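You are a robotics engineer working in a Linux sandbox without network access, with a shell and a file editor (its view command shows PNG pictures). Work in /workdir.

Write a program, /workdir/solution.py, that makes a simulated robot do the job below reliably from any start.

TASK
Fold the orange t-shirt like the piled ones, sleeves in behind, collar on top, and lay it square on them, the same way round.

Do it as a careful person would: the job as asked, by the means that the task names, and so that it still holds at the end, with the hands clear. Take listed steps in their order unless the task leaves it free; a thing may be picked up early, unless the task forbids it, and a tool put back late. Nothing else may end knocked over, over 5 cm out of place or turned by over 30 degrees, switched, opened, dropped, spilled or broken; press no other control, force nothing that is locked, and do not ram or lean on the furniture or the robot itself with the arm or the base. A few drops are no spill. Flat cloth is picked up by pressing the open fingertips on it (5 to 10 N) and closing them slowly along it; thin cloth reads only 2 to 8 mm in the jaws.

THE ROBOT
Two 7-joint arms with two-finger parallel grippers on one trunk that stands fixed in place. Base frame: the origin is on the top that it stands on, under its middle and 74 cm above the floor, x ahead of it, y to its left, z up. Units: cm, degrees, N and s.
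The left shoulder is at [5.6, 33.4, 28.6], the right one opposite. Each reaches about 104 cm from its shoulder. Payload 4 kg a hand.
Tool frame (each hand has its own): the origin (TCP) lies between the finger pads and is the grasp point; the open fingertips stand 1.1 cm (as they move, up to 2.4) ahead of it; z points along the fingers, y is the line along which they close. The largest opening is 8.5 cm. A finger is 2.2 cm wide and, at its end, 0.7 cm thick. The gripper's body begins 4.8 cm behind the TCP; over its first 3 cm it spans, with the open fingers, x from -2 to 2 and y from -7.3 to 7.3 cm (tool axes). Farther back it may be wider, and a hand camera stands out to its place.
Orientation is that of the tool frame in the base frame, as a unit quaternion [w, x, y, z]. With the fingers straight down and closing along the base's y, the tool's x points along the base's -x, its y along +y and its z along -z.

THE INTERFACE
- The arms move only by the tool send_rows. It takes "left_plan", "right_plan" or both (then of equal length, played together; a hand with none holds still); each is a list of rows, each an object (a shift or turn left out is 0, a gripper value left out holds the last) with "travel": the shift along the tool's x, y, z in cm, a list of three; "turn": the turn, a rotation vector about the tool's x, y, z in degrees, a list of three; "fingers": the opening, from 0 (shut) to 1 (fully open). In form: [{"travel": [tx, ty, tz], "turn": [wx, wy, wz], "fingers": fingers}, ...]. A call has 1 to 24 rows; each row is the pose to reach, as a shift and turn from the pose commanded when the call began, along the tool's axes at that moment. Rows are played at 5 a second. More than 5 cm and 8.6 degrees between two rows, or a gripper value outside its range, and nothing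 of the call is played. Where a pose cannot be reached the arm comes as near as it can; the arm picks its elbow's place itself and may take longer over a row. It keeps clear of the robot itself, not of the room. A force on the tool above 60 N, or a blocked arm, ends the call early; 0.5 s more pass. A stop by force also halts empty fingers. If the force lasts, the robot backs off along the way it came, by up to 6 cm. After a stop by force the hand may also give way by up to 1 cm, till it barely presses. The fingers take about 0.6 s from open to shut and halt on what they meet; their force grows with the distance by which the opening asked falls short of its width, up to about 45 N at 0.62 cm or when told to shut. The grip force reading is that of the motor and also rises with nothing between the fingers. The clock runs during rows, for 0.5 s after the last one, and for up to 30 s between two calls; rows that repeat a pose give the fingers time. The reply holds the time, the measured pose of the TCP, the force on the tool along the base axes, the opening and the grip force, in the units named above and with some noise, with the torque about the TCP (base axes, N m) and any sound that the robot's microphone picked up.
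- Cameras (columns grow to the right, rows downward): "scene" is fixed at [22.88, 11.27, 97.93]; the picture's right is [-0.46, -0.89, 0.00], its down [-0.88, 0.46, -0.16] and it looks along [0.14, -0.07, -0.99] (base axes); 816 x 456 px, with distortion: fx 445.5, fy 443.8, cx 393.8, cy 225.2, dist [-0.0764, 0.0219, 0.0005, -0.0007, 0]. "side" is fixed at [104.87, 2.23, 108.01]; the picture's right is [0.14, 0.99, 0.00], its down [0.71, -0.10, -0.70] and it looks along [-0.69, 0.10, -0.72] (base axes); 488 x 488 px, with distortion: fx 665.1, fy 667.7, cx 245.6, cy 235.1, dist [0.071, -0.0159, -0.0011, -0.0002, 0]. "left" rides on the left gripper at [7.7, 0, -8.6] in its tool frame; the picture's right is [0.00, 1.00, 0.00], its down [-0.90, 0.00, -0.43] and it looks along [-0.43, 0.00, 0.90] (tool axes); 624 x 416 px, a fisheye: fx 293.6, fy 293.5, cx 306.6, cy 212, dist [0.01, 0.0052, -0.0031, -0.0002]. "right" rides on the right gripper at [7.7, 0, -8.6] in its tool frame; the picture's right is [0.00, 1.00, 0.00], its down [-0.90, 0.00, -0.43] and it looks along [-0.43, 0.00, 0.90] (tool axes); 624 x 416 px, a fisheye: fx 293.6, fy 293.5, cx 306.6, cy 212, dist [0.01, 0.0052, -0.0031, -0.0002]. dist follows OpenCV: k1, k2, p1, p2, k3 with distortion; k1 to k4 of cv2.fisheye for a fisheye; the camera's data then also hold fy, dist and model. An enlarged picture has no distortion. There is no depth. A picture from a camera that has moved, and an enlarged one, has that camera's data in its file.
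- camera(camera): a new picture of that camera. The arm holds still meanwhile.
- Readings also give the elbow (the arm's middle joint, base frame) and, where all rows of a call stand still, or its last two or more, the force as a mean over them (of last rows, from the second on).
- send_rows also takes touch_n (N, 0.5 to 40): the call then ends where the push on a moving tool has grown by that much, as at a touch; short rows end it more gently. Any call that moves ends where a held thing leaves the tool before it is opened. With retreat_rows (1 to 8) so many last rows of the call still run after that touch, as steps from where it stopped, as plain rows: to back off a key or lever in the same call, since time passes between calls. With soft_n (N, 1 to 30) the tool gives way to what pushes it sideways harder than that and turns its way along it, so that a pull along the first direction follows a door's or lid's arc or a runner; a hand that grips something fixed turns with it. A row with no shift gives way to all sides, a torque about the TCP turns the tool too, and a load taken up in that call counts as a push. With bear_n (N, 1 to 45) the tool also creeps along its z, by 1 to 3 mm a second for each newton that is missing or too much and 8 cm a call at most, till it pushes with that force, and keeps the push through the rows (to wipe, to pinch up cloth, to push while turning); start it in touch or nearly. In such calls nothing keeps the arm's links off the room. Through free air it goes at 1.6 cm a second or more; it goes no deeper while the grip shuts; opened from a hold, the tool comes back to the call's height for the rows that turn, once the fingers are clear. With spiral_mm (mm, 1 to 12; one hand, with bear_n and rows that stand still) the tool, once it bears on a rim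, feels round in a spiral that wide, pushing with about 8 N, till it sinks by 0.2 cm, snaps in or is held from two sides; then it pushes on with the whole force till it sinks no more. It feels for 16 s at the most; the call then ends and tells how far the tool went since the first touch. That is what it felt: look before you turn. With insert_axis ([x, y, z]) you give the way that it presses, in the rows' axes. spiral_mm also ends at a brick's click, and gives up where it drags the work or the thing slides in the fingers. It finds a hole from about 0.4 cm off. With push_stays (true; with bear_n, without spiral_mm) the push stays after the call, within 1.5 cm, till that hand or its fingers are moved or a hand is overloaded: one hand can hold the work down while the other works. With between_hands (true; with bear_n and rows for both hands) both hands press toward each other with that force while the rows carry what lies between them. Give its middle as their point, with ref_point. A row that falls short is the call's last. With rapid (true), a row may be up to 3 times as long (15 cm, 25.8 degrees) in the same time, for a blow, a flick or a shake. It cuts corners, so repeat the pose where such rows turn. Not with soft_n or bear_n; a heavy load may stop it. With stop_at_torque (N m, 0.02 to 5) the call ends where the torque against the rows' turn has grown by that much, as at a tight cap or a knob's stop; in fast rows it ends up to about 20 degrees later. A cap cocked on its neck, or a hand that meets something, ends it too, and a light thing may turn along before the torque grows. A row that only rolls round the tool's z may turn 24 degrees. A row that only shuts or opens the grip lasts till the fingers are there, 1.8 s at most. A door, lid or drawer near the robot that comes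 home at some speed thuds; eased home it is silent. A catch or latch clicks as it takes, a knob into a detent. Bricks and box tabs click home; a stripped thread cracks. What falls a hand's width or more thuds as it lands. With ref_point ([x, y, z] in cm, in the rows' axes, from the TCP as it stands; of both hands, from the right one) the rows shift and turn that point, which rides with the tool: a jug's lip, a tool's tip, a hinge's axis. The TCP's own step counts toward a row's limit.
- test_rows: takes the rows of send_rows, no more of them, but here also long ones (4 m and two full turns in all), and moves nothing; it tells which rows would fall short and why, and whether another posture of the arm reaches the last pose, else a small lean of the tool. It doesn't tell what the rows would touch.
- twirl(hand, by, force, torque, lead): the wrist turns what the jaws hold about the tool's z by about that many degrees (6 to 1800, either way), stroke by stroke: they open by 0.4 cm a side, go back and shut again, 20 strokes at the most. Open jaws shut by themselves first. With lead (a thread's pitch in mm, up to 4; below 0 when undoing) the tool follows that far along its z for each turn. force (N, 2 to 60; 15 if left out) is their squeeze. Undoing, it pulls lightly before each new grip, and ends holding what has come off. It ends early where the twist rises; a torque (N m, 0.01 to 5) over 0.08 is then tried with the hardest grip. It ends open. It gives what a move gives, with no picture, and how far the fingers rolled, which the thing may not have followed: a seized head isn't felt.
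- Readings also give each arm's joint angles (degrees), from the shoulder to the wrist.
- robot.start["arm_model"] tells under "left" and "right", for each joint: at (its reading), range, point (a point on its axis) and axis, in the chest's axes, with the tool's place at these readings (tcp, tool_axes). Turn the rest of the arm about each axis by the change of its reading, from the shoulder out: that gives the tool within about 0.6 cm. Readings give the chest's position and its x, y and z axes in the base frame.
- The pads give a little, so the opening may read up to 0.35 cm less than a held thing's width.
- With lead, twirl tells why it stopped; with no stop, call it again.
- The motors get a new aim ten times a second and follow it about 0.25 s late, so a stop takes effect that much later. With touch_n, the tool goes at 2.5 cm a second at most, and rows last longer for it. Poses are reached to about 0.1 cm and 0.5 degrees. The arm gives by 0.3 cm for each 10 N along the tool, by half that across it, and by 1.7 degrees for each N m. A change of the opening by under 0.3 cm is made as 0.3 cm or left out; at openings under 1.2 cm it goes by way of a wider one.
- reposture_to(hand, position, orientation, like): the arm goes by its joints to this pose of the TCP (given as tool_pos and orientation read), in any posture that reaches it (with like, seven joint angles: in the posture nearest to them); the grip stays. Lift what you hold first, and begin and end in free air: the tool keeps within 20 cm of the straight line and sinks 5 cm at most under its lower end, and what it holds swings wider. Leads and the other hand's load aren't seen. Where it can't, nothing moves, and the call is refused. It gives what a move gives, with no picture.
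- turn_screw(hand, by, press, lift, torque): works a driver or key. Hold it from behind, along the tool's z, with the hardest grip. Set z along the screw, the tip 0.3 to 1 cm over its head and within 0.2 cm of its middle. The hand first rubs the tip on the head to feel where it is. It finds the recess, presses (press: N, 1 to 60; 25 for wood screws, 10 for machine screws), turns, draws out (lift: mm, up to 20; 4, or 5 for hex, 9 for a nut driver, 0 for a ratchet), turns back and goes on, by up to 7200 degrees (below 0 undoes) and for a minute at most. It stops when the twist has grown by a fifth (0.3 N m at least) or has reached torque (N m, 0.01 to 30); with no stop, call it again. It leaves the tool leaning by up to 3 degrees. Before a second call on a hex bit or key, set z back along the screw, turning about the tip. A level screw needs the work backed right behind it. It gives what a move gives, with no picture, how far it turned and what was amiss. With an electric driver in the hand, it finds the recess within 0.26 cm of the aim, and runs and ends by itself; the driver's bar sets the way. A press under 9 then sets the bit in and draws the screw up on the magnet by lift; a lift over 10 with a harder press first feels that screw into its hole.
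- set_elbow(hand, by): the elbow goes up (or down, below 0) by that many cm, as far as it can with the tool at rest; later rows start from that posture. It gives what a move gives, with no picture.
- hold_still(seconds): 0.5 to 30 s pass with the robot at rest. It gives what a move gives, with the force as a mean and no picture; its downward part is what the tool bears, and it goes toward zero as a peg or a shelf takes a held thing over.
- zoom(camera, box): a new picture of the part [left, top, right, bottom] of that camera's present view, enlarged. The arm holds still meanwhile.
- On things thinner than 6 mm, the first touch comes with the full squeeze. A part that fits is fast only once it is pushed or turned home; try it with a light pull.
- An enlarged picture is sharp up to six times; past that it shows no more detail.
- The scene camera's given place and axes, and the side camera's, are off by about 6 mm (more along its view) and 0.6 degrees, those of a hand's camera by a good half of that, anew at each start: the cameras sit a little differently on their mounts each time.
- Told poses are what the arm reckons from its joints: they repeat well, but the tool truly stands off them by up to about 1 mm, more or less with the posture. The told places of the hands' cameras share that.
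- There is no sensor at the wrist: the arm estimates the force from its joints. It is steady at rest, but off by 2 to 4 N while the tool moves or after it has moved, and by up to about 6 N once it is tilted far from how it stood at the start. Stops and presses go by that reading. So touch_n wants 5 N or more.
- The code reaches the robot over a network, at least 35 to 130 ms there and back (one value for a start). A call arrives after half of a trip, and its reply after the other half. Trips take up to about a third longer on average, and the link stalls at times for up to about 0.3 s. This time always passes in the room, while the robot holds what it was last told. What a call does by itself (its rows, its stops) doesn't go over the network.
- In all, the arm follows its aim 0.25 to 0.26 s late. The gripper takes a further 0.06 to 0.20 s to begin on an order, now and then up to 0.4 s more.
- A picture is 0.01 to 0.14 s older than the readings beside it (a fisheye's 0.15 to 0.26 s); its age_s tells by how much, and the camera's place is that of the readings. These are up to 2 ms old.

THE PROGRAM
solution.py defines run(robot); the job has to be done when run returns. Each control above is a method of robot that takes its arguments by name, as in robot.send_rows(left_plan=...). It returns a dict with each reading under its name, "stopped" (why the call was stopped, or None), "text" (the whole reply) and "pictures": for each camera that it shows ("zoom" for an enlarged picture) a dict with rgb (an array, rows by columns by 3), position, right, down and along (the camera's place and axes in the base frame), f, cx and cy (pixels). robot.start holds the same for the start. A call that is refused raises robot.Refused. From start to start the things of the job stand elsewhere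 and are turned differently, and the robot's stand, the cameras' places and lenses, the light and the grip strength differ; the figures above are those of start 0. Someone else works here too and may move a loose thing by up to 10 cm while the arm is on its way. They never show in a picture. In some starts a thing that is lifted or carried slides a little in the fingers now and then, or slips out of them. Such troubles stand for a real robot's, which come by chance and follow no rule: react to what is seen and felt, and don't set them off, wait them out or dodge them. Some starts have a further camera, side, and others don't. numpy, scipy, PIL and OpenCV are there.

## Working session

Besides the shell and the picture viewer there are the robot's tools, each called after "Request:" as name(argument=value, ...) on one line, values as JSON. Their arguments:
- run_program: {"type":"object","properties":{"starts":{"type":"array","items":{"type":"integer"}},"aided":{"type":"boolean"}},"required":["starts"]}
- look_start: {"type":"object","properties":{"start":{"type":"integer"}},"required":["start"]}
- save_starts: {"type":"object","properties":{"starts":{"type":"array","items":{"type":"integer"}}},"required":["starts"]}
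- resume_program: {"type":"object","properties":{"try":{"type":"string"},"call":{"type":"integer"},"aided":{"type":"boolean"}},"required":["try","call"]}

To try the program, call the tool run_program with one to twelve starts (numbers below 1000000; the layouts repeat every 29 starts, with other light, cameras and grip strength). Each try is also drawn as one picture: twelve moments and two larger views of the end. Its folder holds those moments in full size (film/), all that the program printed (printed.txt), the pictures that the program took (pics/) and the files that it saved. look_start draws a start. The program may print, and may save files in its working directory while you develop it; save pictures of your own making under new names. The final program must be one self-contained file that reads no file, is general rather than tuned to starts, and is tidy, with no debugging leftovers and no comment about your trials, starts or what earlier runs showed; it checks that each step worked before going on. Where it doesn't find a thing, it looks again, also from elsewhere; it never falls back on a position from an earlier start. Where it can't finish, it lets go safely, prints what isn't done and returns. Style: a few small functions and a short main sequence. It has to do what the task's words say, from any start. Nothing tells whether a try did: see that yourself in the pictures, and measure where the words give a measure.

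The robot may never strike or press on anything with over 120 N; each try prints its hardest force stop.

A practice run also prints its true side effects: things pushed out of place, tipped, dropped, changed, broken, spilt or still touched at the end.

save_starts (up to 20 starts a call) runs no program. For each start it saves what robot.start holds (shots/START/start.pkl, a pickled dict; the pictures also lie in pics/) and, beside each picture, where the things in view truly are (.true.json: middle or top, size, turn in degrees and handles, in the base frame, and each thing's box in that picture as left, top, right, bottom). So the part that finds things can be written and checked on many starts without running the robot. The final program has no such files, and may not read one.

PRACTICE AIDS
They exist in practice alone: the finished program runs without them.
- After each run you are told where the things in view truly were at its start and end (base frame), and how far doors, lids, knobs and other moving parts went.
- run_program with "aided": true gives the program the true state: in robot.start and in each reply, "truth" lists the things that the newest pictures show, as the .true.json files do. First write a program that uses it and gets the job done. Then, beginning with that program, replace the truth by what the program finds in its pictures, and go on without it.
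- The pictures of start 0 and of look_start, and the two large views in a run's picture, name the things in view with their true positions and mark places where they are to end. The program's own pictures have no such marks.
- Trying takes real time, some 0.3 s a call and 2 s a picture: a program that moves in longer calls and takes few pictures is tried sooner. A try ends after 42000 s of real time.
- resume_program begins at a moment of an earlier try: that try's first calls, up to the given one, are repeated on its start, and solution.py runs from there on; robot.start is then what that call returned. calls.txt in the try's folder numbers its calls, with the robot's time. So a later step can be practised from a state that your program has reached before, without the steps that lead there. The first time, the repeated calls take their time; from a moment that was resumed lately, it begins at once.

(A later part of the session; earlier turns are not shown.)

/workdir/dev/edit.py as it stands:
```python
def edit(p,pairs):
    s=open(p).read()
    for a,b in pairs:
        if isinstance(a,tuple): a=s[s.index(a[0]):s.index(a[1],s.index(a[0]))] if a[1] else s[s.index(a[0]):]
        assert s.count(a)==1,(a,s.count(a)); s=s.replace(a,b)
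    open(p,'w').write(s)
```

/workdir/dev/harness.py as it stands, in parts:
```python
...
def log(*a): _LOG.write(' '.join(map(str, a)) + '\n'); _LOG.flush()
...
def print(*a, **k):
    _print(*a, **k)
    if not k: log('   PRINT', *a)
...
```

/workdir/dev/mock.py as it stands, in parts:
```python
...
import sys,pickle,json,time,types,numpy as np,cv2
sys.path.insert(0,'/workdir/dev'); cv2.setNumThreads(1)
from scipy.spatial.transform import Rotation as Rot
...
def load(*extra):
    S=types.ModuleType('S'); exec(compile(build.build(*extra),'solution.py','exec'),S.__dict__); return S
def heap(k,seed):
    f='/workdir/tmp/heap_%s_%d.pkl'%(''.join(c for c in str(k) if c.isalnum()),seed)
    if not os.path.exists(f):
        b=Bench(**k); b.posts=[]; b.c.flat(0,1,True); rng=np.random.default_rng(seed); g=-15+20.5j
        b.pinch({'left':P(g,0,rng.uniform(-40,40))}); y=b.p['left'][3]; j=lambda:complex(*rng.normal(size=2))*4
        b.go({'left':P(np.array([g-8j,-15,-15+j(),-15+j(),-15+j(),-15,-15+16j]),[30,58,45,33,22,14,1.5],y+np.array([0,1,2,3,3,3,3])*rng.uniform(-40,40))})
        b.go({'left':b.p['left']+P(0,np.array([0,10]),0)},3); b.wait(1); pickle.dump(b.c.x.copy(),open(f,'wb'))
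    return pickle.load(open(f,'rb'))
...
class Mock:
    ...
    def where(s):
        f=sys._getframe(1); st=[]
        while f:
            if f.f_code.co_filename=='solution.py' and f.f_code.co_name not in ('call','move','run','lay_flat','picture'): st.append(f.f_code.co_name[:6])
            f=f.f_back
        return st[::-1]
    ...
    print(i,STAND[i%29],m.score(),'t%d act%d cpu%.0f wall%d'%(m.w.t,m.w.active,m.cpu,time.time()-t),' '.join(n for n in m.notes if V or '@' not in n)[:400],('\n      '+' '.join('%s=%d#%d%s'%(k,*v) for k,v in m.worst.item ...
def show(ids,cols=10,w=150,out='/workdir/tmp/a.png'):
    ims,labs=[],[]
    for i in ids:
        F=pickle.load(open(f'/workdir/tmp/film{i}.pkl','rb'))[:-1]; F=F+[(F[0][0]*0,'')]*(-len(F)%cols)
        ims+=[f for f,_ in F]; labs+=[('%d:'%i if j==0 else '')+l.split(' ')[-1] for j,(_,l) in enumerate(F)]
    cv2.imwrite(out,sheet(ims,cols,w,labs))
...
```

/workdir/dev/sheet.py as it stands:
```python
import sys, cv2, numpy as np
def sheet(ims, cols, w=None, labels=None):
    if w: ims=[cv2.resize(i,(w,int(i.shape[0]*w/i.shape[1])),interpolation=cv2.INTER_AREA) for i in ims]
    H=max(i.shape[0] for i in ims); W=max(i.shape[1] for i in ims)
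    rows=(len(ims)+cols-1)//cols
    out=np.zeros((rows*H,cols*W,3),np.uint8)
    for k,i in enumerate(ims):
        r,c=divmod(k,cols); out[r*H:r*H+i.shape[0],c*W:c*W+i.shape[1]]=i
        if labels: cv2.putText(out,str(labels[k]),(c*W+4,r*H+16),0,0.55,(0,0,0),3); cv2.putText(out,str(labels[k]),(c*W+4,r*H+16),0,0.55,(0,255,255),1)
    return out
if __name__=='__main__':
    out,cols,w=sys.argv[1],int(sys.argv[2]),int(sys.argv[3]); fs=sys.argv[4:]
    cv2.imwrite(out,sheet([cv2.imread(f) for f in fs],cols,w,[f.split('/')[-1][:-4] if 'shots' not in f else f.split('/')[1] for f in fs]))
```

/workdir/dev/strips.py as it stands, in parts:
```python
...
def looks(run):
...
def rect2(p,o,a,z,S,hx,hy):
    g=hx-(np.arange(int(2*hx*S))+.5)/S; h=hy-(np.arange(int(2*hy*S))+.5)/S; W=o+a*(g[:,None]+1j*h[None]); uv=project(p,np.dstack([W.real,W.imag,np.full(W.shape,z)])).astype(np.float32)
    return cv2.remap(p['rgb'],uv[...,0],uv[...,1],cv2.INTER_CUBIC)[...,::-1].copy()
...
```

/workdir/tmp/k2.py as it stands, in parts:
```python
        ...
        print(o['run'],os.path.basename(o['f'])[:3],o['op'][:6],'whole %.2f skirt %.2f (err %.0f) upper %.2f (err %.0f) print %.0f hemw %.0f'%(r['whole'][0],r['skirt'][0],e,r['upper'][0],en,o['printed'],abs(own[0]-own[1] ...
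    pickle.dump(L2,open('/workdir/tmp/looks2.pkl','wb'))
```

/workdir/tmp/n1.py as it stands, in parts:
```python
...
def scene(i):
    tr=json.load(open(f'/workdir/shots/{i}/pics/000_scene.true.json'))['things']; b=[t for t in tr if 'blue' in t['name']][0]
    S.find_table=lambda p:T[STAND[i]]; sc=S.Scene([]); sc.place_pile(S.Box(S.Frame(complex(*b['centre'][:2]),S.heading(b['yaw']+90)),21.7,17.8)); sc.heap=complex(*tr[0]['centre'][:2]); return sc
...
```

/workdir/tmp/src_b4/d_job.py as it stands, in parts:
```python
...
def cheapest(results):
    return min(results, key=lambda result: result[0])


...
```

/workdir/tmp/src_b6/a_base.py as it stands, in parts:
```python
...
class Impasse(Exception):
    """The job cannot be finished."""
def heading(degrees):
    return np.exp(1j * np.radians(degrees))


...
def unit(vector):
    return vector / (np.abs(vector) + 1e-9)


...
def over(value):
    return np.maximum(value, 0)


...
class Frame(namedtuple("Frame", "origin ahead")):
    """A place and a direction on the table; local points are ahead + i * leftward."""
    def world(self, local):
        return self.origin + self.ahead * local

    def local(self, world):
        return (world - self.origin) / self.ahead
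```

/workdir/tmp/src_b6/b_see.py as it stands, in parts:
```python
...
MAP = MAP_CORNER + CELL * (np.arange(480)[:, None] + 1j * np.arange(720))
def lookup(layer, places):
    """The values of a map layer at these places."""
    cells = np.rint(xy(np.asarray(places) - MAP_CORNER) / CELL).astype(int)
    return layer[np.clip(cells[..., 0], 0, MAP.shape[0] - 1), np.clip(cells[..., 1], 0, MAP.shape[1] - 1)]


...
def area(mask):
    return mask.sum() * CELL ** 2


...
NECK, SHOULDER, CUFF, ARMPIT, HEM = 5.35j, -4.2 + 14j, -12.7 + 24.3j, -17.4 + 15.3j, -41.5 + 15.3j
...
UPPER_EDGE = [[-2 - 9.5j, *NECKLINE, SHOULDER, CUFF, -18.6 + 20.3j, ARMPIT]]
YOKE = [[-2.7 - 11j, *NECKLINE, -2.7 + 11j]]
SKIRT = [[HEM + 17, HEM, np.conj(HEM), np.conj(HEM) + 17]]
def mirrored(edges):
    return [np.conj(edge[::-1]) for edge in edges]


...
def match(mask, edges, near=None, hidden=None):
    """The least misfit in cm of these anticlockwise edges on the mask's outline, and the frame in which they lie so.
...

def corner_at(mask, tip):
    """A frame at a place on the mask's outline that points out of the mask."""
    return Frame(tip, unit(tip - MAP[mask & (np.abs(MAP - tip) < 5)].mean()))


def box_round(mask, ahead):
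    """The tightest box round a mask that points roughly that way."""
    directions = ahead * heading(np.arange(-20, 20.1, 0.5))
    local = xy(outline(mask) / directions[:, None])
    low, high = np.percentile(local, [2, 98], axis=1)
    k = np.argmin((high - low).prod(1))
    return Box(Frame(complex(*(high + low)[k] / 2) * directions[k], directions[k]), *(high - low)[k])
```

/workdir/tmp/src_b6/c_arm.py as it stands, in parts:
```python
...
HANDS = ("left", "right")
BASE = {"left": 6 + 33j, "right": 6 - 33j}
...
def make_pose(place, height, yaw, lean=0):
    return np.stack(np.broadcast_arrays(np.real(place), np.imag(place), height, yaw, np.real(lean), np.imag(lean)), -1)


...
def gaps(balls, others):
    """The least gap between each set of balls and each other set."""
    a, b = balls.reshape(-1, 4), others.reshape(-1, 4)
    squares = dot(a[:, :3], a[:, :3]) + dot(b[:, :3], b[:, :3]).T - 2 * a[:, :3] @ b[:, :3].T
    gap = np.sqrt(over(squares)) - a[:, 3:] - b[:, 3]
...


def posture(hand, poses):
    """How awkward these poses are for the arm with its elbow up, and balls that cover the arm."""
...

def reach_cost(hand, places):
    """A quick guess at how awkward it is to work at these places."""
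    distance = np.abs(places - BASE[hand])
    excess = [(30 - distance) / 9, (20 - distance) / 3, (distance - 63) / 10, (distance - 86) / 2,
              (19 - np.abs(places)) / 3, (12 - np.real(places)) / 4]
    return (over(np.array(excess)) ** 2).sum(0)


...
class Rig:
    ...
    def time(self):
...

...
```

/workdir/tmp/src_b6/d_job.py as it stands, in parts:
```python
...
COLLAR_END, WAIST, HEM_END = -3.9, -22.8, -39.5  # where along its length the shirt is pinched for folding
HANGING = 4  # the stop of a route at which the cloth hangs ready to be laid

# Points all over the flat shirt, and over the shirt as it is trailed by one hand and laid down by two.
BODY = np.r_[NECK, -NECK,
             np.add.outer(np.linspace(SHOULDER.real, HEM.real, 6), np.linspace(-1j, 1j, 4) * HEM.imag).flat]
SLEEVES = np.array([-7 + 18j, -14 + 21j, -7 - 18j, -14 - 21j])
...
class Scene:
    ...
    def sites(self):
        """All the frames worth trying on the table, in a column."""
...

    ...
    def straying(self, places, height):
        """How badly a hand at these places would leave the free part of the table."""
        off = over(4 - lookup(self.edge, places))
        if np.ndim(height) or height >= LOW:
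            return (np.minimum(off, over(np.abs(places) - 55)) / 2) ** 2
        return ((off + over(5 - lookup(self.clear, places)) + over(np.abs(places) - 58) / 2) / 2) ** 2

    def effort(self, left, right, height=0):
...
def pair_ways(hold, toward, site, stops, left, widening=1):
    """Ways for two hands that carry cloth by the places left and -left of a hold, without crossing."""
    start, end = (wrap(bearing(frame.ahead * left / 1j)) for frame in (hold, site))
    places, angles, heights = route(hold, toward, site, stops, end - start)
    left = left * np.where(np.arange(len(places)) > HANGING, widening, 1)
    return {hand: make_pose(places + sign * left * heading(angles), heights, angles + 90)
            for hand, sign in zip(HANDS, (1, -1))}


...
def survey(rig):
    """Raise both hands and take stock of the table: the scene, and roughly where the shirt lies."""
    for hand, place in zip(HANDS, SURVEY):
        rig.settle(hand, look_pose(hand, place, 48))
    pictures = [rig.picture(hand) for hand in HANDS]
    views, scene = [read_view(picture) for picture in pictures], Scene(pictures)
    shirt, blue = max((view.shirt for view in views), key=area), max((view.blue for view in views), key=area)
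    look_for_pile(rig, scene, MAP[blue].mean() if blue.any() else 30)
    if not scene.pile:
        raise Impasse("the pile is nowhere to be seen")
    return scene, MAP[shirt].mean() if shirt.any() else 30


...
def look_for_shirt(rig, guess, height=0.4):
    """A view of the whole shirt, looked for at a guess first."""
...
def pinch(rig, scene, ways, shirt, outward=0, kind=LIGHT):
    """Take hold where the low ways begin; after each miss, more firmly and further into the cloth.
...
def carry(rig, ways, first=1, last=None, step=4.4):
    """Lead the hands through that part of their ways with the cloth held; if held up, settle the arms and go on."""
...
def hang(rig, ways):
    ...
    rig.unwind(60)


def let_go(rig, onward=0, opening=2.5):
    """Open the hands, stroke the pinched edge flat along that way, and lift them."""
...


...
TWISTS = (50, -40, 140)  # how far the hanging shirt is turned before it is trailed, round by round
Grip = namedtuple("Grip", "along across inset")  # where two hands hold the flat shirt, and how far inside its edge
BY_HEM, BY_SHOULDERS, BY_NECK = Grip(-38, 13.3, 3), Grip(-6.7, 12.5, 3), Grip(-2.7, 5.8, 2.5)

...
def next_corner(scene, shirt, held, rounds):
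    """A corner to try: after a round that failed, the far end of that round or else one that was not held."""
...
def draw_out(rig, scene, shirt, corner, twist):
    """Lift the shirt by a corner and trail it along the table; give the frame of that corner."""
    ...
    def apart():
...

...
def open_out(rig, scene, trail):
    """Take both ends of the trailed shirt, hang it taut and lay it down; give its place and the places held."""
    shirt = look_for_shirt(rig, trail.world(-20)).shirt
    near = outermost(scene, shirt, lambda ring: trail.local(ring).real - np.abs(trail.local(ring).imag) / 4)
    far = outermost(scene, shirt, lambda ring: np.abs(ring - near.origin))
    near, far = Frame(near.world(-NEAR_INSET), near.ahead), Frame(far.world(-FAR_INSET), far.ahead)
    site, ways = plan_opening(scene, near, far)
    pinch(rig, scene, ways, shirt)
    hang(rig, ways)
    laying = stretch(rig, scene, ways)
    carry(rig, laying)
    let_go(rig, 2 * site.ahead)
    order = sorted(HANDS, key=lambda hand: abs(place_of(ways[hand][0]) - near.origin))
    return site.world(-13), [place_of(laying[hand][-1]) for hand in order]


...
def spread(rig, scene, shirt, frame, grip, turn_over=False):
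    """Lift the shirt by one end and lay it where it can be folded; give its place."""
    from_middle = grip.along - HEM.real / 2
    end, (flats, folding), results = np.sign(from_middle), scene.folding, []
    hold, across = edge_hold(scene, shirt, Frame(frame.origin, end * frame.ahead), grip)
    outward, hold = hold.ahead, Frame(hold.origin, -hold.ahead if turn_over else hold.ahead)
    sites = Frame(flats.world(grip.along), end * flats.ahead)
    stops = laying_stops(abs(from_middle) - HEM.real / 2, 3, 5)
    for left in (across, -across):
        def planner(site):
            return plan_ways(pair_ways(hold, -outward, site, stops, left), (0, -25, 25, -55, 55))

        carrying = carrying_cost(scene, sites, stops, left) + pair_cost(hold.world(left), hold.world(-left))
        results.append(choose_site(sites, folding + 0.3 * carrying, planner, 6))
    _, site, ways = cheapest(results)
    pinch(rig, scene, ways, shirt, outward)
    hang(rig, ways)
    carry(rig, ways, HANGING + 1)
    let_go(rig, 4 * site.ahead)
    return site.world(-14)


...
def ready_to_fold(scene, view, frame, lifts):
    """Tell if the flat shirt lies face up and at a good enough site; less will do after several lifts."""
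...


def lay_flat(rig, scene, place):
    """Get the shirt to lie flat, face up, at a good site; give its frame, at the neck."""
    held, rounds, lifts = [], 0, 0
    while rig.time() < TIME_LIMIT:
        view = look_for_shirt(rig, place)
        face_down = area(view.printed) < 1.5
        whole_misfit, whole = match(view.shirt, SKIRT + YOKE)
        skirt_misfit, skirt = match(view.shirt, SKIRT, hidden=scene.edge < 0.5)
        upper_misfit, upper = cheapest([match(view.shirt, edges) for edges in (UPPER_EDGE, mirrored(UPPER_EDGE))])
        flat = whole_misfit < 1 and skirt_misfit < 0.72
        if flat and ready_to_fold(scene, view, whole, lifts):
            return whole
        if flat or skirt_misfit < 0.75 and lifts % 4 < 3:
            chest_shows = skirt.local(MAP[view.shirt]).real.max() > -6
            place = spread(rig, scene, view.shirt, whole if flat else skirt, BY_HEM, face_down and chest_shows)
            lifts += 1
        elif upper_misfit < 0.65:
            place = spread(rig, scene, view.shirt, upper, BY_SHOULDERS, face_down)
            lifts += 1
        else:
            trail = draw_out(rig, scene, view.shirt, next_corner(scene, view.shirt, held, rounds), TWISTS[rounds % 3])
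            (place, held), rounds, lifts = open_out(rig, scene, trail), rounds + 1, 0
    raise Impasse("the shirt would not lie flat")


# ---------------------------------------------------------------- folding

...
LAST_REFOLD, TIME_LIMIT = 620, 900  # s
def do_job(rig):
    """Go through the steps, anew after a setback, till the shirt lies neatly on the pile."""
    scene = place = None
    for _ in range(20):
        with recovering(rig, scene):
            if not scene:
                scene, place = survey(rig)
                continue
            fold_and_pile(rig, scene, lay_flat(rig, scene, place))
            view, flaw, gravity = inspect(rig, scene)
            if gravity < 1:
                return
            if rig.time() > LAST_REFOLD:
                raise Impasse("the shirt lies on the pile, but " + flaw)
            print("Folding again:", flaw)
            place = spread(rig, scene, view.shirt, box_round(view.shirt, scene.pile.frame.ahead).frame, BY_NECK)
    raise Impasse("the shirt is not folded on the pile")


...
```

```bash
cd /workdir; cat > tmp/k5.py <<'EOF'
import re,glob,numpy as np
H=lambda d:np.exp(1j*np.radians(d))
for f in sorted(glob.glob('/workdir/runs/01[5-8]_start*/log.txt')):
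    L=open(f).read().split('\n'); sites=[]; pend=None
    for l in L:
        m=re.match(r'   site (\S+) \((\S+),(\S+)\) (\S+)',l)
        if m: sites.append((float(m[1]),complex(float(m[2]),float(m[3])),H(float(m[4]))))
        if 'spread/let_go' in l and sites: pend=min(sites[-2:],key=lambda s:s[0]); 
        m=re.match(r'   match n11 (\S+) at \((\S+),(\S+)\) (\S+)',l)
        if m:
            if pend and float(m[1])<1:
                o,a=complex(float(m[2]),float(m[3])),H(float(m[4])); hem=(a/pend[2]).real<0
                po,pa=(pend[1]-38*pend[2],-pend[2]) if hem else (pend[1]+6.7*pend[2],pend[2])
                print(f.split('/')[-2],'hem' if hem else 'sh ',m[1],'neck',np.round((o-po)/pa,1),'hem',np.round((o-41.5*a-po)/pa+41.5,1),'ang %.0f'%np.degrees(np.angle(a/pa)),'at %.0f'%np.degrees(np.angle(pa)))
            pend=None; sites=[]
EOF
python3 tmp/k5.py
```

```text
015_start12 hem 0.81 neck (1.9+0.4j) hem (1.9+0.4j) ang 0 at 130
015_start12 sh  0.82 neck (-1.4+0.4j) hem (-1.4-0.3j) ang 1 at -50
015_start13 sh  0.60 neck (-0.6+2.4j) hem (-0.6+3.2j) ang -1 at 70
015_start13 sh  0.95 neck (-2.1-0.4j) hem (-1.9+3.2j) ang -5 at 70
015_start18 hem 0.60 neck (1-2.8j) hem (1.1-0.6j) ang -3 at 100
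015_start25 hem 0.66 neck (1.4-0.9j) hem (1.5-0.1j) ang -1 at -100
015_start3 hem 0.66 neck (1.1-0.2j) hem (1.1-1j) ang 1 at -110
015_start3 hem 0.61 neck (2.3-2j) hem (2.4-0.6j) ang -2 at -110
015_start6 hem 0.89 neck (1.6-0.8j) hem (1.6-0.1j) ang -1 at 100
016_start13 hem 0.44 neck (2-0.8j) hem (2-0j) ang -1 at 130
016_start13 hem 0.64 neck (1.4+2j) hem (1.5-0.9j) ang 4 at 130
016_start17 hem 0.61 neck (2.7+1j) hem (2.7+1j) ang -0 at 90
016_start24 hem 0.91 neck (0.6-0.5j) hem (0.6-0.5j) ang 0 at -160
016_start25 hem 0.53 neck (1.6-0.9j) hem (1.6-0.2j) ang -1 at -100
016_start26 hem 0.74 neck (1.5+0j) hem (1.5-0j) ang 0 at -90
016_start9 hem 0.80 neck (0.1-0.9j) hem (0.1+0.5j) ang -2 at 100
016_start9 sh  0.99 neck (-0.7-2.5j) hem (-0.5+1.1j) ang -5 at 50
016_start9 hem 0.46 neck (1.2+2.1j) hem (1.4-1.5j) ang 5 at 0
017_start0 hem 0.88 neck (1.6-0.3j) hem (1.6-1j) ang 1 at 90
017_start0 hem 0.57 neck (1.2+1.6j) hem (1.2+0.9j) ang 1 at 90
017_start13 hem 0.73 neck (2+2.2j) hem (2+0j) ang 3 at 70
017_start13 hem 0.54 neck (-1.2-0.5j) hem (-1.2+0.2j) ang -1 at -120
017_start13 hem 0.68 neck (0.3+0.6j) hem (0.3+1.3j) ang -1 at 90
017_start19 hem 0.50 neck (1.7+1.7j) hem (1.7-0.5j) ang 3 at 120
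017_start23 sh  0.74 neck -0.1j hem (0.1+2.1j) ang -3 at 180
018_start1 hem 0.53 neck (0.4+0.9j) hem (0.4+0.2j) ang 1 at 80
018_start15 hem 0.76 neck (2.2-0.7j) hem (2.2+0j) ang -1 at -100
018_start15 hem 0.66 neck (1.4-1.6j) hem (1.4-0.9j) ang -1 at 110
018_start16 sh  0.71 neck (-1.7+1j) hem (-1.6+3.2j) ang -3 at 80
018_start28 hem 0.68 neck (0.9+2.7j) hem (0.9+0.6j) ang 3 at 120
018_start7 hem 0.97 neck (-0.5-1.7j) hem (-0.5-0.3j) ang -2 at 80
```

```bash
cd /workdir; cat > tmp/k6.py <<'EOF'
import sys,pickle,os; sys.path.insert(0,'/workdir/dev'); sys.path.insert(0,'/workdir/tmp')
import mock,cam,numpy as np,cv2
from sheet import sheet
from strips import rect2
S=mock.load(); L=pickle.load(open('/workdir/tmp/looks2.pkl','rb')); ims=[];labs=[]
def mask(o): return np.unpackbits(o['shirt']).reshape(S.MAP.shape)>0
for o in L:
    r=o['m']; flat=r['whole'][0]<1 and r['skirt'][0]<.72
    if o['op']=='spread' and (flat==(sys.argv[1]=='flat')):
        own=np.array([complex(*p[:2]) for p in o['own']]); n=complex(*o['neck'][:2]); a=S.unit(n-own[:2].mean()); f=S.Frame(n+1.7*a,a); m=mask(o)
        y,fy=S.match(m,S.YOKE,f); im=rect2(cam.load(o['f']),n-19*a,a,.5,3.6,29,29)
        q=fy.world(np.array(S.YOKE[0])); q=(q-(n-19*a))/a; cv2.polylines(im,[np.int32(np.c_[29-q.imag,29-q.real]*3.6)],False,(255,0,0),1)
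        cv2.putText(im,'w%.2f s%.2f u%.2f y%.2f'%(r['whole'][0],r['skirt'][0],r['upper'][0],y),(1,200),0,.42,(0,0,0),1)
        ims.append(im); labs.append(o['run'].replace('start','')+' '+os.path.basename(o['f'])[:3])
cv2.imwrite('/workdir/tmp/a.png',sheet(ims,int(sys.argv[2]),None,labs))
EOF
python3 tmp/k6.py rough 7
```

```text
(no output)
```

View /workdir/tmp/a.png

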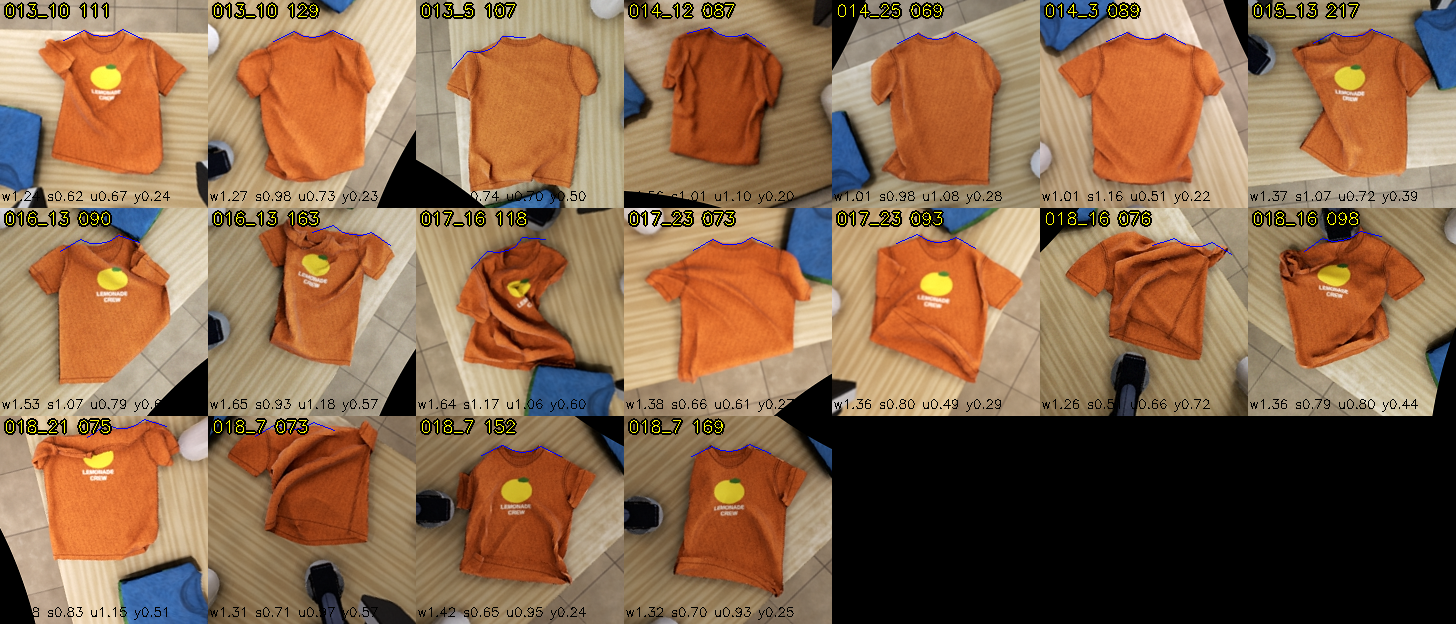

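```bash
cd /workdir; python3 tmp/k6.py flat 9
```

```text
(no output)
```

View /workdir/tmp/a.png

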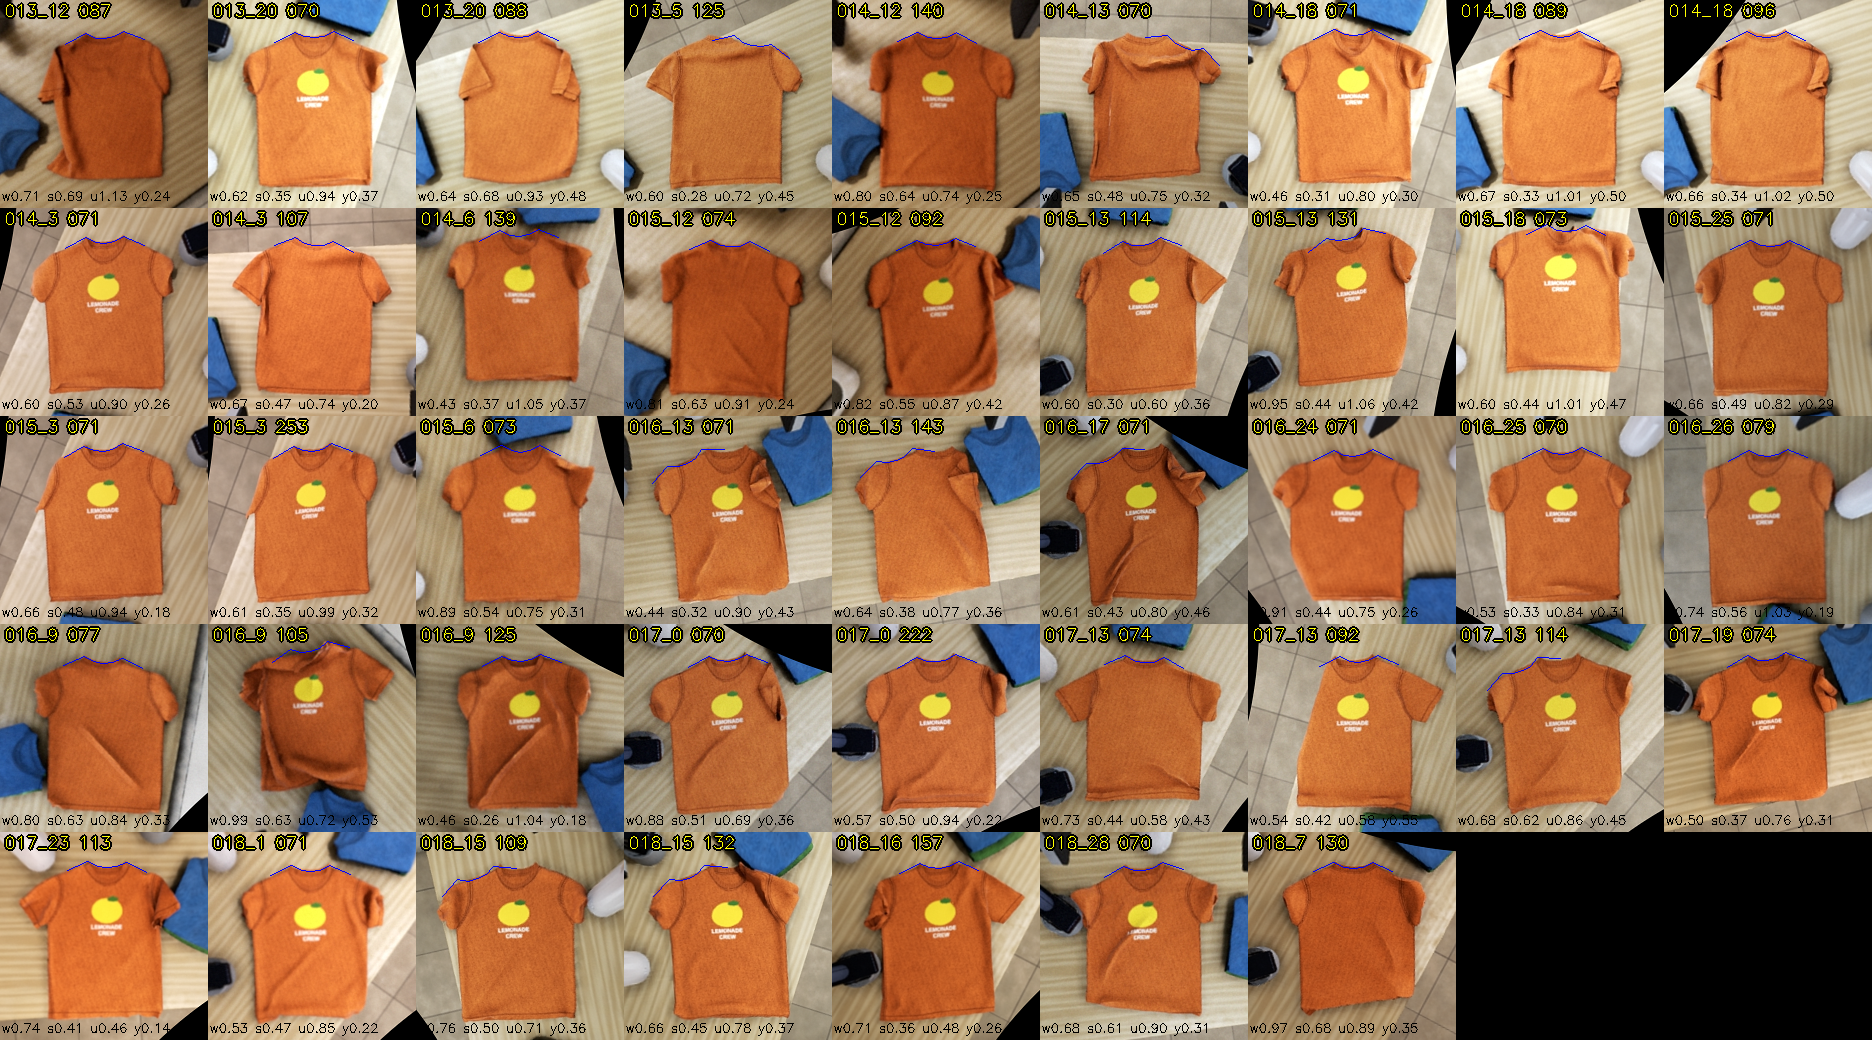

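```bash
cd /workdir; cat > tmp/k7.py <<'EOF'
import re,glob,numpy as np
for f in sorted(glob.glob('/workdir/runs/01[4-8]_start*/log.txt')):
    for l in open(f):
        if ('spread/pinch/press_and_close' in l and 'TOUCH' not in l) or 'spread/let_go' in l:
            H=re.findall(r'\| (l|r) \[([^]]*)\] F\[[^]]*\] w(\S+)',l)
            if len(H)<2: continue
            P=[np.array(list(map(float,p.split(',')))) for _,p,_ in H]; d=complex(*(P[0]-P[1])[:2]); a=np.degrees(np.angle(d))
            if 'press' in l: print('\n',f.split('/')[-2],l.split()[0],'span %.1f'%abs(d),'twist',[round((p[3]-a+90)%180-90) for p in P],'lean',[round(np.hypot(*p[4:])) for p in P],[w for _,_,w in H],end=' ')
            else: print('-> span %.1f'%abs(d),'lean',[round(np.hypot(*p[4:])) for p in P],end='')
EOF
python3 tmp/k7.py
```

```text
 014_start12 61 span 20.1 twist [0, 0] lean [7, 5] ['0.48', '0.41'] -> span 19.7 lean [27, 1]
 014_start12 109 span 26.6 twist [0, 0] lean [0, 0] ['0.31', '0.48'] -> span 26.5 lean [15, 3]
 014_start12 125 span 19.9 twist [0, 0] lean [14, 0] ['0.41', '0.43'] 
 014_start13 47 span 25.7 twist [0, 0] lean [0, 1] ['0.43', '0.27'] -> span 25.6 lean [0, 5]
 014_start18 47 span 26.4 twist [-25, -25] lean [1, 16] ['0.32', '0.36'] -> span 26.9 lean [32, 25]
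 014_start18 63 span 25.1 twist [0, 0] lean [0, 9] ['0.36', '0.4'] -> span 24.6 lean [2, 3]
 014_start25 47 span 25.2 twist [0, 0] lean [2, 1] ['0.3', '0.23'] -> span 25.2 lean [5, 3]
 014_start3 47 span 26.5 twist [0, 25] lean [0, 2] ['0.48', '0.36'] -> span 26.7 lean [17, 12]
 014_start3 63 span 25.0 twist [0, 0] lean [5, 2] ['0.36', '0.36'] -> span 25.1 lean [4, 1]
 014_start3 79 span 24.8 twist [0, 0] lean [3, 0] ['0.41', '0.41'] -> span 24.9 lean [0, 2]
 014_start6 107 span 26.4 twist [-25, -25] lean [0, 16] ['0.32', '0.32'] -> span 26.4 lean [32, 25]
 014_start6 123 span 24.9 twist [0, 0] lean [0, 7] ['0.4', '0.43'] 
 015_start12 47 span 26.3 twist [0, 0] lean [0, 0] ['0.24', '0.36'] -> span 26.5 lean [0, 0]
 015_start12 67 span 24.8 twist [0, 0] lean [7, 0] ['0.41', '0.43'] -> span 25.1 lean [10, 0]
 015_start13 83 span 24.7 twist [0, -25] lean [3, 7] ['0.41', '0.35'] -> span 24.8 lean [31, 0]
 015_start13 100 span 24.9 twist [0, 0] lean [21, 4] ['0.41', '0.35'] -> span 24.7 lean [22, 10]
 015_start13 179 span 25.0 twist [0, 0] lean [0, 12] ['0.41', '0.43'] -> span 25.4 lean [17, 0]
 015_start18 47 span 26.6 twist [-1, 0] lean [6, 8] ['0.36', '0.28'] -> span 26.6 lean [22, 22]
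 015_start25 47 span 26.5 twist [0, 0] lean [3, 13] ['0.34', '0.3'] -> span 26.5 lean [10, 0]
 015_start25 210 span 26.4 twist [0, 0] lean [7, 12] ['0.34', '0.34'] 
 015_start3 48 span 26.4 twist [0, 0] lean [0, 0] ['0.48', '0.31'] -> span 27.0 lean [22, 24]
 015_start3 213 span 26.4 twist [0, 0] lean [4, 9] ['0.36', '0.31'] 
 015_start3 220 span 26.6 twist [0, 0] lean [19, 17] ['2.45', '2.47'] 
 015_start6 47 span 26.6 twist [0, 0] lean [6, 8] ['0.43', '0.4'] -> span 26.4 lean [22, 22]
 016_start13 49 span 26.6 twist [-1, 0] lean [0, 0] ['0.24', '0.41'] -> span 26.6 lean [0, 10]
 016_start13 65 span 26.9 twist [0, -55] lean [36, 24] ['0.24', '0.43'] -> span 26.9 lean [22, 10]
 016_start13 113 span 26.7 twist [0, 0] lean [0, 0] ['0.27', '0.32'] -> span 26.8 lean [0, 10]
 016_start13 130 span 24.6 twist [56, 1] lean [17, 0] ['0.32', '0.32'] -> span 25.1 lean [22, 10]
 016_start17 48 span 26.4 twist [0, 0] lean [0, 0] ['0.32', '0.35'] -> span 26.8 lean [10, 31]
 016_start24 48 span 26.3 twist [0, 0] lean [0, 0] ['0.2', '0.44'] -> span 26.7 lean [0, 10]
 016_start25 47 span 26.3 twist [0, 0] lean [0, 15] ['0.23', '0.27'] -> span 26.2 lean [10, 0]
 016_start26 52 span 26.6 twist [0, 0] lean [0, 14] ['0.36', '0.4'] -> span 26.4 lean [1, 0]
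 016_start9 47 span 26.6 twist [25, -25] lean [0, 0] ['0.36', '0.36'] -> span 26.6 lean [43, 22]
 016_start9 68 span 24.8 twist [26, 0] lean [8, 3] ['0.33', '0.36'] -> span 25.0 lean [0, 28]
 016_start9 92 span 26.3 twist [0, 0] lean [10, 4] ['0.36', '0.29'] -> span 26.6 lean [31, 0]
 017_start0 47 span 26.7 twist [0, -25] lean [0, 5] ['0.4', '0.33'] -> span 26.6 lean [10, 31]
 017_start0 63 span 27.0 twist [0, 0] lean [27, 33] ['0.0', '0.36'] 
 017_start0 74 span 26.7 twist [1, 26] lean [28, 24] ['0.0', '0.4'] 
 017_start0 84 span 26.8 twist [1, 26] lean [28, 24] ['0.0', '0.36'] 
 017_start0 94 span 26.6 twist [0, 0] lean [31, 32] ['0.0', '0.33'] 
 017_start0 104 span 26.6 twist [0, 55] lean [17, 17] ['0.0', '0.33'] 
 017_start0 114 span 26.7 twist [0, 56] lean [20, 20] ['0.0', '0.36'] 
 017_start0 124 span 26.7 twist [0, 25] lean [30, 24] ['0.0', '0.33'] 
 017_start0 134 span 26.5 twist [1, 56] lean [20, 18] ['0.0', '0.36'] 
 017_start0 144 span 26.5 twist [1, 56] lean [20, 18] ['0.0', '0.33'] 
 017_start0 154 span 26.8 twist [1, 55] lean [20, 18] ['0.0', '0.33'] 
 017_start0 164 span 26.7 twist [1, 56] lean [20, 18] ['0.08', '0.4'] 
 017_start0 174 span 26.3 twist [1, 56] lean [23, 18] ['0.29', '0.4'] -> span 26.9 lean [19, 32]
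 017_start13 49 span 26.4 twist [0, 0] lean [0, 0] ['0.41', '0.16'] -> span 26.5 lean [10, 10]
 017_start13 66 span 26.4 twist [0, 0] lean [13, 4] ['0.49', '0.59'] -> span 26.2 lean [10, 10]
 017_start13 82 span 26.6 twist [26, 0] lean [8, 7] ['0.35', '0.41'] -> span 26.9 lean [0, 32]
 017_start16 47 span 26.8 twist [0, 0] lean [0, 5] ['0.29', '0.16'] 
 017_start16 87 span 25.3 twist [0, 0] lean [0, 3] ['0.29', '0.29'] -> span 25.6 lean [19, 0]
 017_start19 47 span 26.7 twist [0, 0] lean [0, 7] ['0.38', '0.19'] -> span 26.7 lean [0, 10]
 017_start23 47 span 27.4 twist [0, 0] lean [0, 4] ['0.17', '0.33'] -> span 27.4 lean [22, 10]
 017_start23 64 span 27.5 twist [0, 0] lean [0, 0] ['0.33', '0.2'] -> span 27.9 lean [24, 0]
 017_start23 81 span 24.7 twist [0, 0] lean [12, 16] ['0.26', '0.4'] -> span 24.7 lean [10, 43]
 018_start1 49 span 26.5 twist [0, 0] lean [0, 5] ['0.36', '0.36'] -> span 26.7 lean [18, 19]
 018_start15 57 span 27.0 twist [55, 0] lean [42, 3] ['0.73', '0.26'] 
 018_start15 76 span 26.5 twist [0, 0] lean [13, 8] ['0.23', '0.33'] -> span 26.8 lean [0, 0]
 018_start15 93 span 26.1 twist [0, -25] lean [0, 0] ['0.43', '0.23'] -> span 26.1 lean [28, 22]
 018_start16 49 span 29.2 twist [25, -25] lean [0, 0] ['0.45', '0.32'] -> span 29.6 lean [10, 31]
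 018_start16 67 span 26.2 twist [25, -25] lean [3, 3] ['0.19', '0.45'] -> span 26.5 lean [10, 31]
 018_start16 122 span 24.8 twist [0, -25] lean [10, 13] ['0.29', '0.29'] -> span 24.6 lean [32, 20]
 018_start21 49 span 24.7 twist [25, 25] lean [24, 31] ['0.4', '0.4'] -> span 25.3 lean [31, 0]
 018_start28 48 span 26.9 twist [0, 0] lean [1, 6] ['0.24', '0.43'] -> span 27.0 lean [0, 10]
 018_start7 48 span 27.5 twist [55, -25] lean [4, 0] ['0.47', '0.32'] -> span 27.9 lean [22, 21]
 018_start7 100 span 26.9 twist [1, 0] lean [1, 2] ['0.29', '0.44'] -> span 26.7 lean [24, 22]
 018_start7 117 span 26.1 twist [55, -25] lean [3, 4] ['0.36', '0.4'] -> span 26.4 lean [22, 22]
 018_start7 136 span 26.6 twist [25, 25] lean [31, 27] ['0.44', '0.4'] -> span 26.5 lean [22, 22]
```

```bash
cd /workdir; cat dev/edit.py; cat > tmp/e.py <<'EOF'
import sys; sys.path.insert(0,'/workdir/dev'); from edit import edit
edit('/workdir/src/b_see.py',[
('''def corner_at(mask, tip):''','''def likeliest_match(mask, edges, guess, hidden=None):
    """Like match, but a fit near the guess goes before a slightly better one elsewhere."""
    near, anywhere = (match(mask, edges, frame, hidden) for frame in (guess, None))
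    return near if near[0] < anywhere[0] + 0.25 else anywhere


def corner_at(mask, tip):'''),
])
edit('/workdir/src/c_arm.py',[
('''def reach_cost(hand, places):''','''def is_safe(ways):
    """Tell that both arms can follow these ways and stay apart."""
    (left_strain, left), (right_strain, right) = (posture(hand, ways[hand]) for hand in HANDS)
    return max(left_strain.max(), right_strain.max()) < 20 and gaps(left, right).diagonal().min() > 0


def reach_cost(hand, places):'''),
])
edit('/workdir/src/d_job.py',[
('''BODY = np.r_[NECK, -NECK,
             np.add.outer(np.linspace(SHOULDER.real, HEM.real, 6), np.linspace(-1j, 1j, 4) * HEM.imag).flat]''',
'''BODY = np.r_[NECK, -NECK, -2 + 10j, -2 - 10j,
             np.add.outer(np.linspace(SHOULDER.real, HEM.real, 6), np.linspace(-1j, 1j, 4) * HEM.imag).flat]'''),
('''        return ((off + over(5 - lookup(self.clear, places)) + over(np.abs(places) - 58) / 2) / 2) ** 2
''','''        clear = lookup(self.clear, places)
        return ((off + over(5 - clear) + 3 * over(3.5 - clear) + over(np.abs(places) - 58) / 2) / 2) ** 2
'''),
('''    left = left * np.where(np.arange(len(places)) > HANGING, widening, 1)
    return {hand: make_pose(places + sign * left * heading(angles), heights, angles + 90)
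            for hand, sign in zip(HANDS, (1, -1))}
''','''    offsets = left * np.where(np.arange(len(places)) > HANGING, widening, 1) * heading(angles)
    for base, offset in zip(BASE.values(), (offsets, -offsets)):
        from_base = (places + offset - base)[1:HANGING]
        places[1:HANGING] += over(ELBOW_ROOM - np.abs(from_base)) * unit(from_base)
    return {hand: make_pose(places + offset, heights, angles + 90) for hand, offset in zip(HANDS, (offsets, -offsets))}
'''),
('''HANGING = 4  # the stop of a route at which the cloth hangs ready to be laid
''','''HANGING = 4  # the stop of a route at which the cloth hangs ready to be laid
ELBOW_ROOM = 25  # how far a hand keeps from its arm's base on the way there
'''),
('''Grip(-38, 13.3, 3)''','''Grip(-39.2, 13.3, 3)'''),
('''"""Take both ends of the trailed shirt, hang it taut and lay it down; give its place and the places held."""''',
 '''"""Take both ends of the trailed shirt, hang it taut and lay it down; give its likely frame and the places held."""'''),
('''    return site.world(-13), [place_of''','''    return Frame(site.world(8), site.ahead), [place_of'''),
('''    """Lift the shirt by one end and lay it where it can be folded; give its place."""''',
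 '''    """Lift the shirt by one end and lay it where it can be folded; give its likely frame, or None if out of reach."""'''),
('''    pinch(rig, scene, ways, shirt, outward)
    hang(rig, ways)
    carry(rig, ways, HANGING + 1)
    let_go(rig, 4 * site.ahead)
    return site.world(-14)
''','''    if not is_safe(ways):
        return None
    pinch(rig, scene, ways, shirt, outward)
    hang(rig, ways)
    carry(rig, ways, HANGING + 1)
    let_go(rig, 4 * site.ahead)
    return Frame(site.world(-end * grip.along), end * site.ahead)
'''),
(('def lay_flat(rig, scene, place):','# ---------------------------------------------------------------- folding'),
'''def ends_in_shape(scene, shirt, guess):
    """The grips at those ends of the shirt that can be made out, each with the shirt's frame as that end gives it."""
    skirt_misfit, skirt = likeliest_match(shirt, SKIRT, guess, scene.edge < 0.5)
    uppers = [(match(shirt, edges), limit) for edges, limit in ((YOKE, 0.3), (UPPER_EDGE, 0.65),
                                                                (mirrored(UPPER_EDGE), 0.65))]
    upper_share, upper = cheapest([(misfit / limit, frame) for (misfit, frame), limit in uppers])
    return {grip: frame for grip, frame, good in ((BY_HEM, skirt, skirt_misfit < 0.75),
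                                                  (BY_SHOULDERS, upper, upper_share < 1)) if good}


def lay_flat(rig, scene, guess):
    """Get the shirt to lie flat, face up, at a good site; give its frame, at the neck."""
    held, rounds, grips = [], 0, []
    while rig.time() < TIME_LIMIT:
        view = look_for_shirt(rig, guess.world(-21))
        ends, (misfit, whole) = ends_in_shape(scene, view.shirt, guess), match(view.shirt, SKIRT + YOKE)
        if misfit < 1 and BY_HEM in ends:
            if ready_to_fold(scene, view, whole, len(grips)):
                return whole
            ends = {BY_HEM: whole}
        elif len(grips) >= 4:
            ends = {}
        for grip in sorted(ends, key=lambda grip: grip in grips[-1:]):
            chest_shows = ends[grip].local(MAP[view.shirt]).real.max() > -6
            laid = spread(rig, scene, view.shirt, ends[grip], grip, chest_shows and area(view.printed) < 1.5)
            if laid:
                guess, grips = laid, grips + [grip]
                break
        else:
            trail = draw_out(rig, scene, view.shirt, next_corner(scene, view.shirt, held, rounds), TWISTS[rounds % 3])
            (guess, held), rounds, grips = open_out(rig, scene, trail), rounds + 1, []
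    raise Impasse("the shirt would not lie flat")


'''),
('''    return scene, MAP[shirt].mean() if shirt.any() else 30
''','''    return scene, Frame(21 + (MAP[shirt].mean() if shirt.any() else 30), 1)
'''),
('''    scene = place = None
''','''    scene = guess = None
'''),
('''                scene, place = survey(rig)''','''                scene, guess = survey(rig)'''),
('''lay_flat(rig, scene, place))''','''lay_flat(rig, scene, guess))'''),
('''            place = spread(rig, scene, view.shirt, box_round(view.shirt, scene.pile.frame.ahead).frame, BY_NECK)
''','''            folded = box_round(view.shirt, scene.pile.frame.ahead).frame
            guess = spread(rig, scene, view.shirt, folded, BY_NECK) or Frame(folded.world(21), folded.ahead)
'''),
])
EOF
python3 tmp/e.py; sed -n '/^def lay_flat/,/^WAIST_INSET/p' src/d_job.py | tail -12
cat > tmp/k8.py <<'EOF'
import sys,pickle,os; sys.path.insert(0,'/workdir/dev'); sys.path.insert(0,'/workdir/tmp')
import mock,cam,numpy as np,cv2
from multiprocessing import Pool
S=mock.load(); L=pickle.load(open('/workdir/tmp/looks.pkl','rb'))
def mask(o): return np.unpackbits(o['shirt']).reshape(S.MAP.shape)>0
def job(o):
    y,f=S.match(mask(o),S.YOKE); return y,abs(f.world(-1.7)-complex(*o['neck'][:2]))
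if __name__=='__main__':
    with Pool(2) as p: R=p.map(job,L)
    print('right',sorted(round(y,2) for y,e in R if e<5)); print('wrong',sorted((round(y,2),o['run'],o['op'],os.path.basename(o['f'])[:3],round(e)) for (y,e),o in zip(R,L) if e>=5)[:25])
EOF
python3 tmp/k8.py | sed 's/np.float..//g'
```

```text
def edit(p,pairs):
    s=open(p).read()
    for a,b in pairs:
        if isinstance(a,tuple): a=s[s.index(a[0]):s.index(a[1],s.index(a[0]))] if a[1] else s[s.index(a[0]):]
        assert s.count(a)==1,(a,s.count(a)); s=s.replace(a,b)
    open(p,'w').write(s)
            if laid:
                guess, grips = laid, grips + [grip]
                break
        else:
            trail = draw_out(rig, scene, view.shirt, next_corner(scene, view.shirt, held, rounds), TWISTS[rounds % 3])
            (guess, held), rounds, grips = open_out(rig, scene, trail), rounds + 1, []
    raise Impasse("the shirt would not lie flat")


# ---------------------------------------------------------------- folding

WAIST_INSET = 3.2  # how far inside its sides the strip is held
right [(0.14), (0.18), (0.18), (0.18), (0.19), (0.2), (0.21), (0.21), (0.22), (0.22), (0.22), (0.22), (0.22), (0.23), (0.23), (0.24), (0.24), (0.25), (0.26), (0.26), (0.26), (0.27), (0.28), (0.28), (0.29), (0.29), (0.3), (0.3), (0.31), (0.31), (0.32), (0.32), (0.32), (0.32), (0.33), (0.33), (0.34), (0.34), (0.35), (0.35), (0.36), (0.36), (0.36), (0.37), (0.37), (0.37), (0.37), (0.38), (0.38), (0.38), (0.38), (0.38), (0.38), (0.38), (0.39), (0.39), (0.4), (0.4), (0.41), (0.41), (0.42), (0.42), (0.42), (0.43), (0.46), (0.46), (0.47), (0.48), (0.49), (0.49), (0.49), (0.52), (0.52), (1.04)]
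wrong [((0.29), '017_start16', 'put_down', '071', 14), ((0.3), '013_start24', 'open_out', '124', 21), ((0.3), '014_start13', 'spread', '070', 12), ((0.34), '013_start12', 'put_down', '030', 15), ((0.35), '018_start1', None, '012', 13), ((0.36), '013_start5', 'open_out', '050', 9), ((0.37), '013_start20', None, '010', 13), ((0.37), '016_start13', 'spread', '143', 12), ((0.37), '017_start0', 'put_down', '096', 12), ((0.37), '017_start0', 'put_down', '153', 12), ((0.38), '013_start10', None, '011', 13), ((0.38), '014_start18', None, '011', 13), ((0.38), '016_start17', None, '011', 12), ((0.38), '017_start0', 'put_down', '142', 12), ((0.38), '017_start16', None, '011', 13), ((0.38), '018_start15', 'spread', '132', 11), ((0.39), '014_start13', None, '011', 14), ((0.39), '014_start3', None, '011', 13), ((0.39), '015_start18', None, '011', 13), ((0.39), '016_start24', None, '011', 13), ((0.39), '018_start21', None, '011', 13), ((0.39), '018_start28', None, '011', 13), ((0.4), '013_start12', None, '011', 13), ((0.4), '013_start5', None, '011', 14), ((0.4), '014_start12', None, '011', 13)]
```

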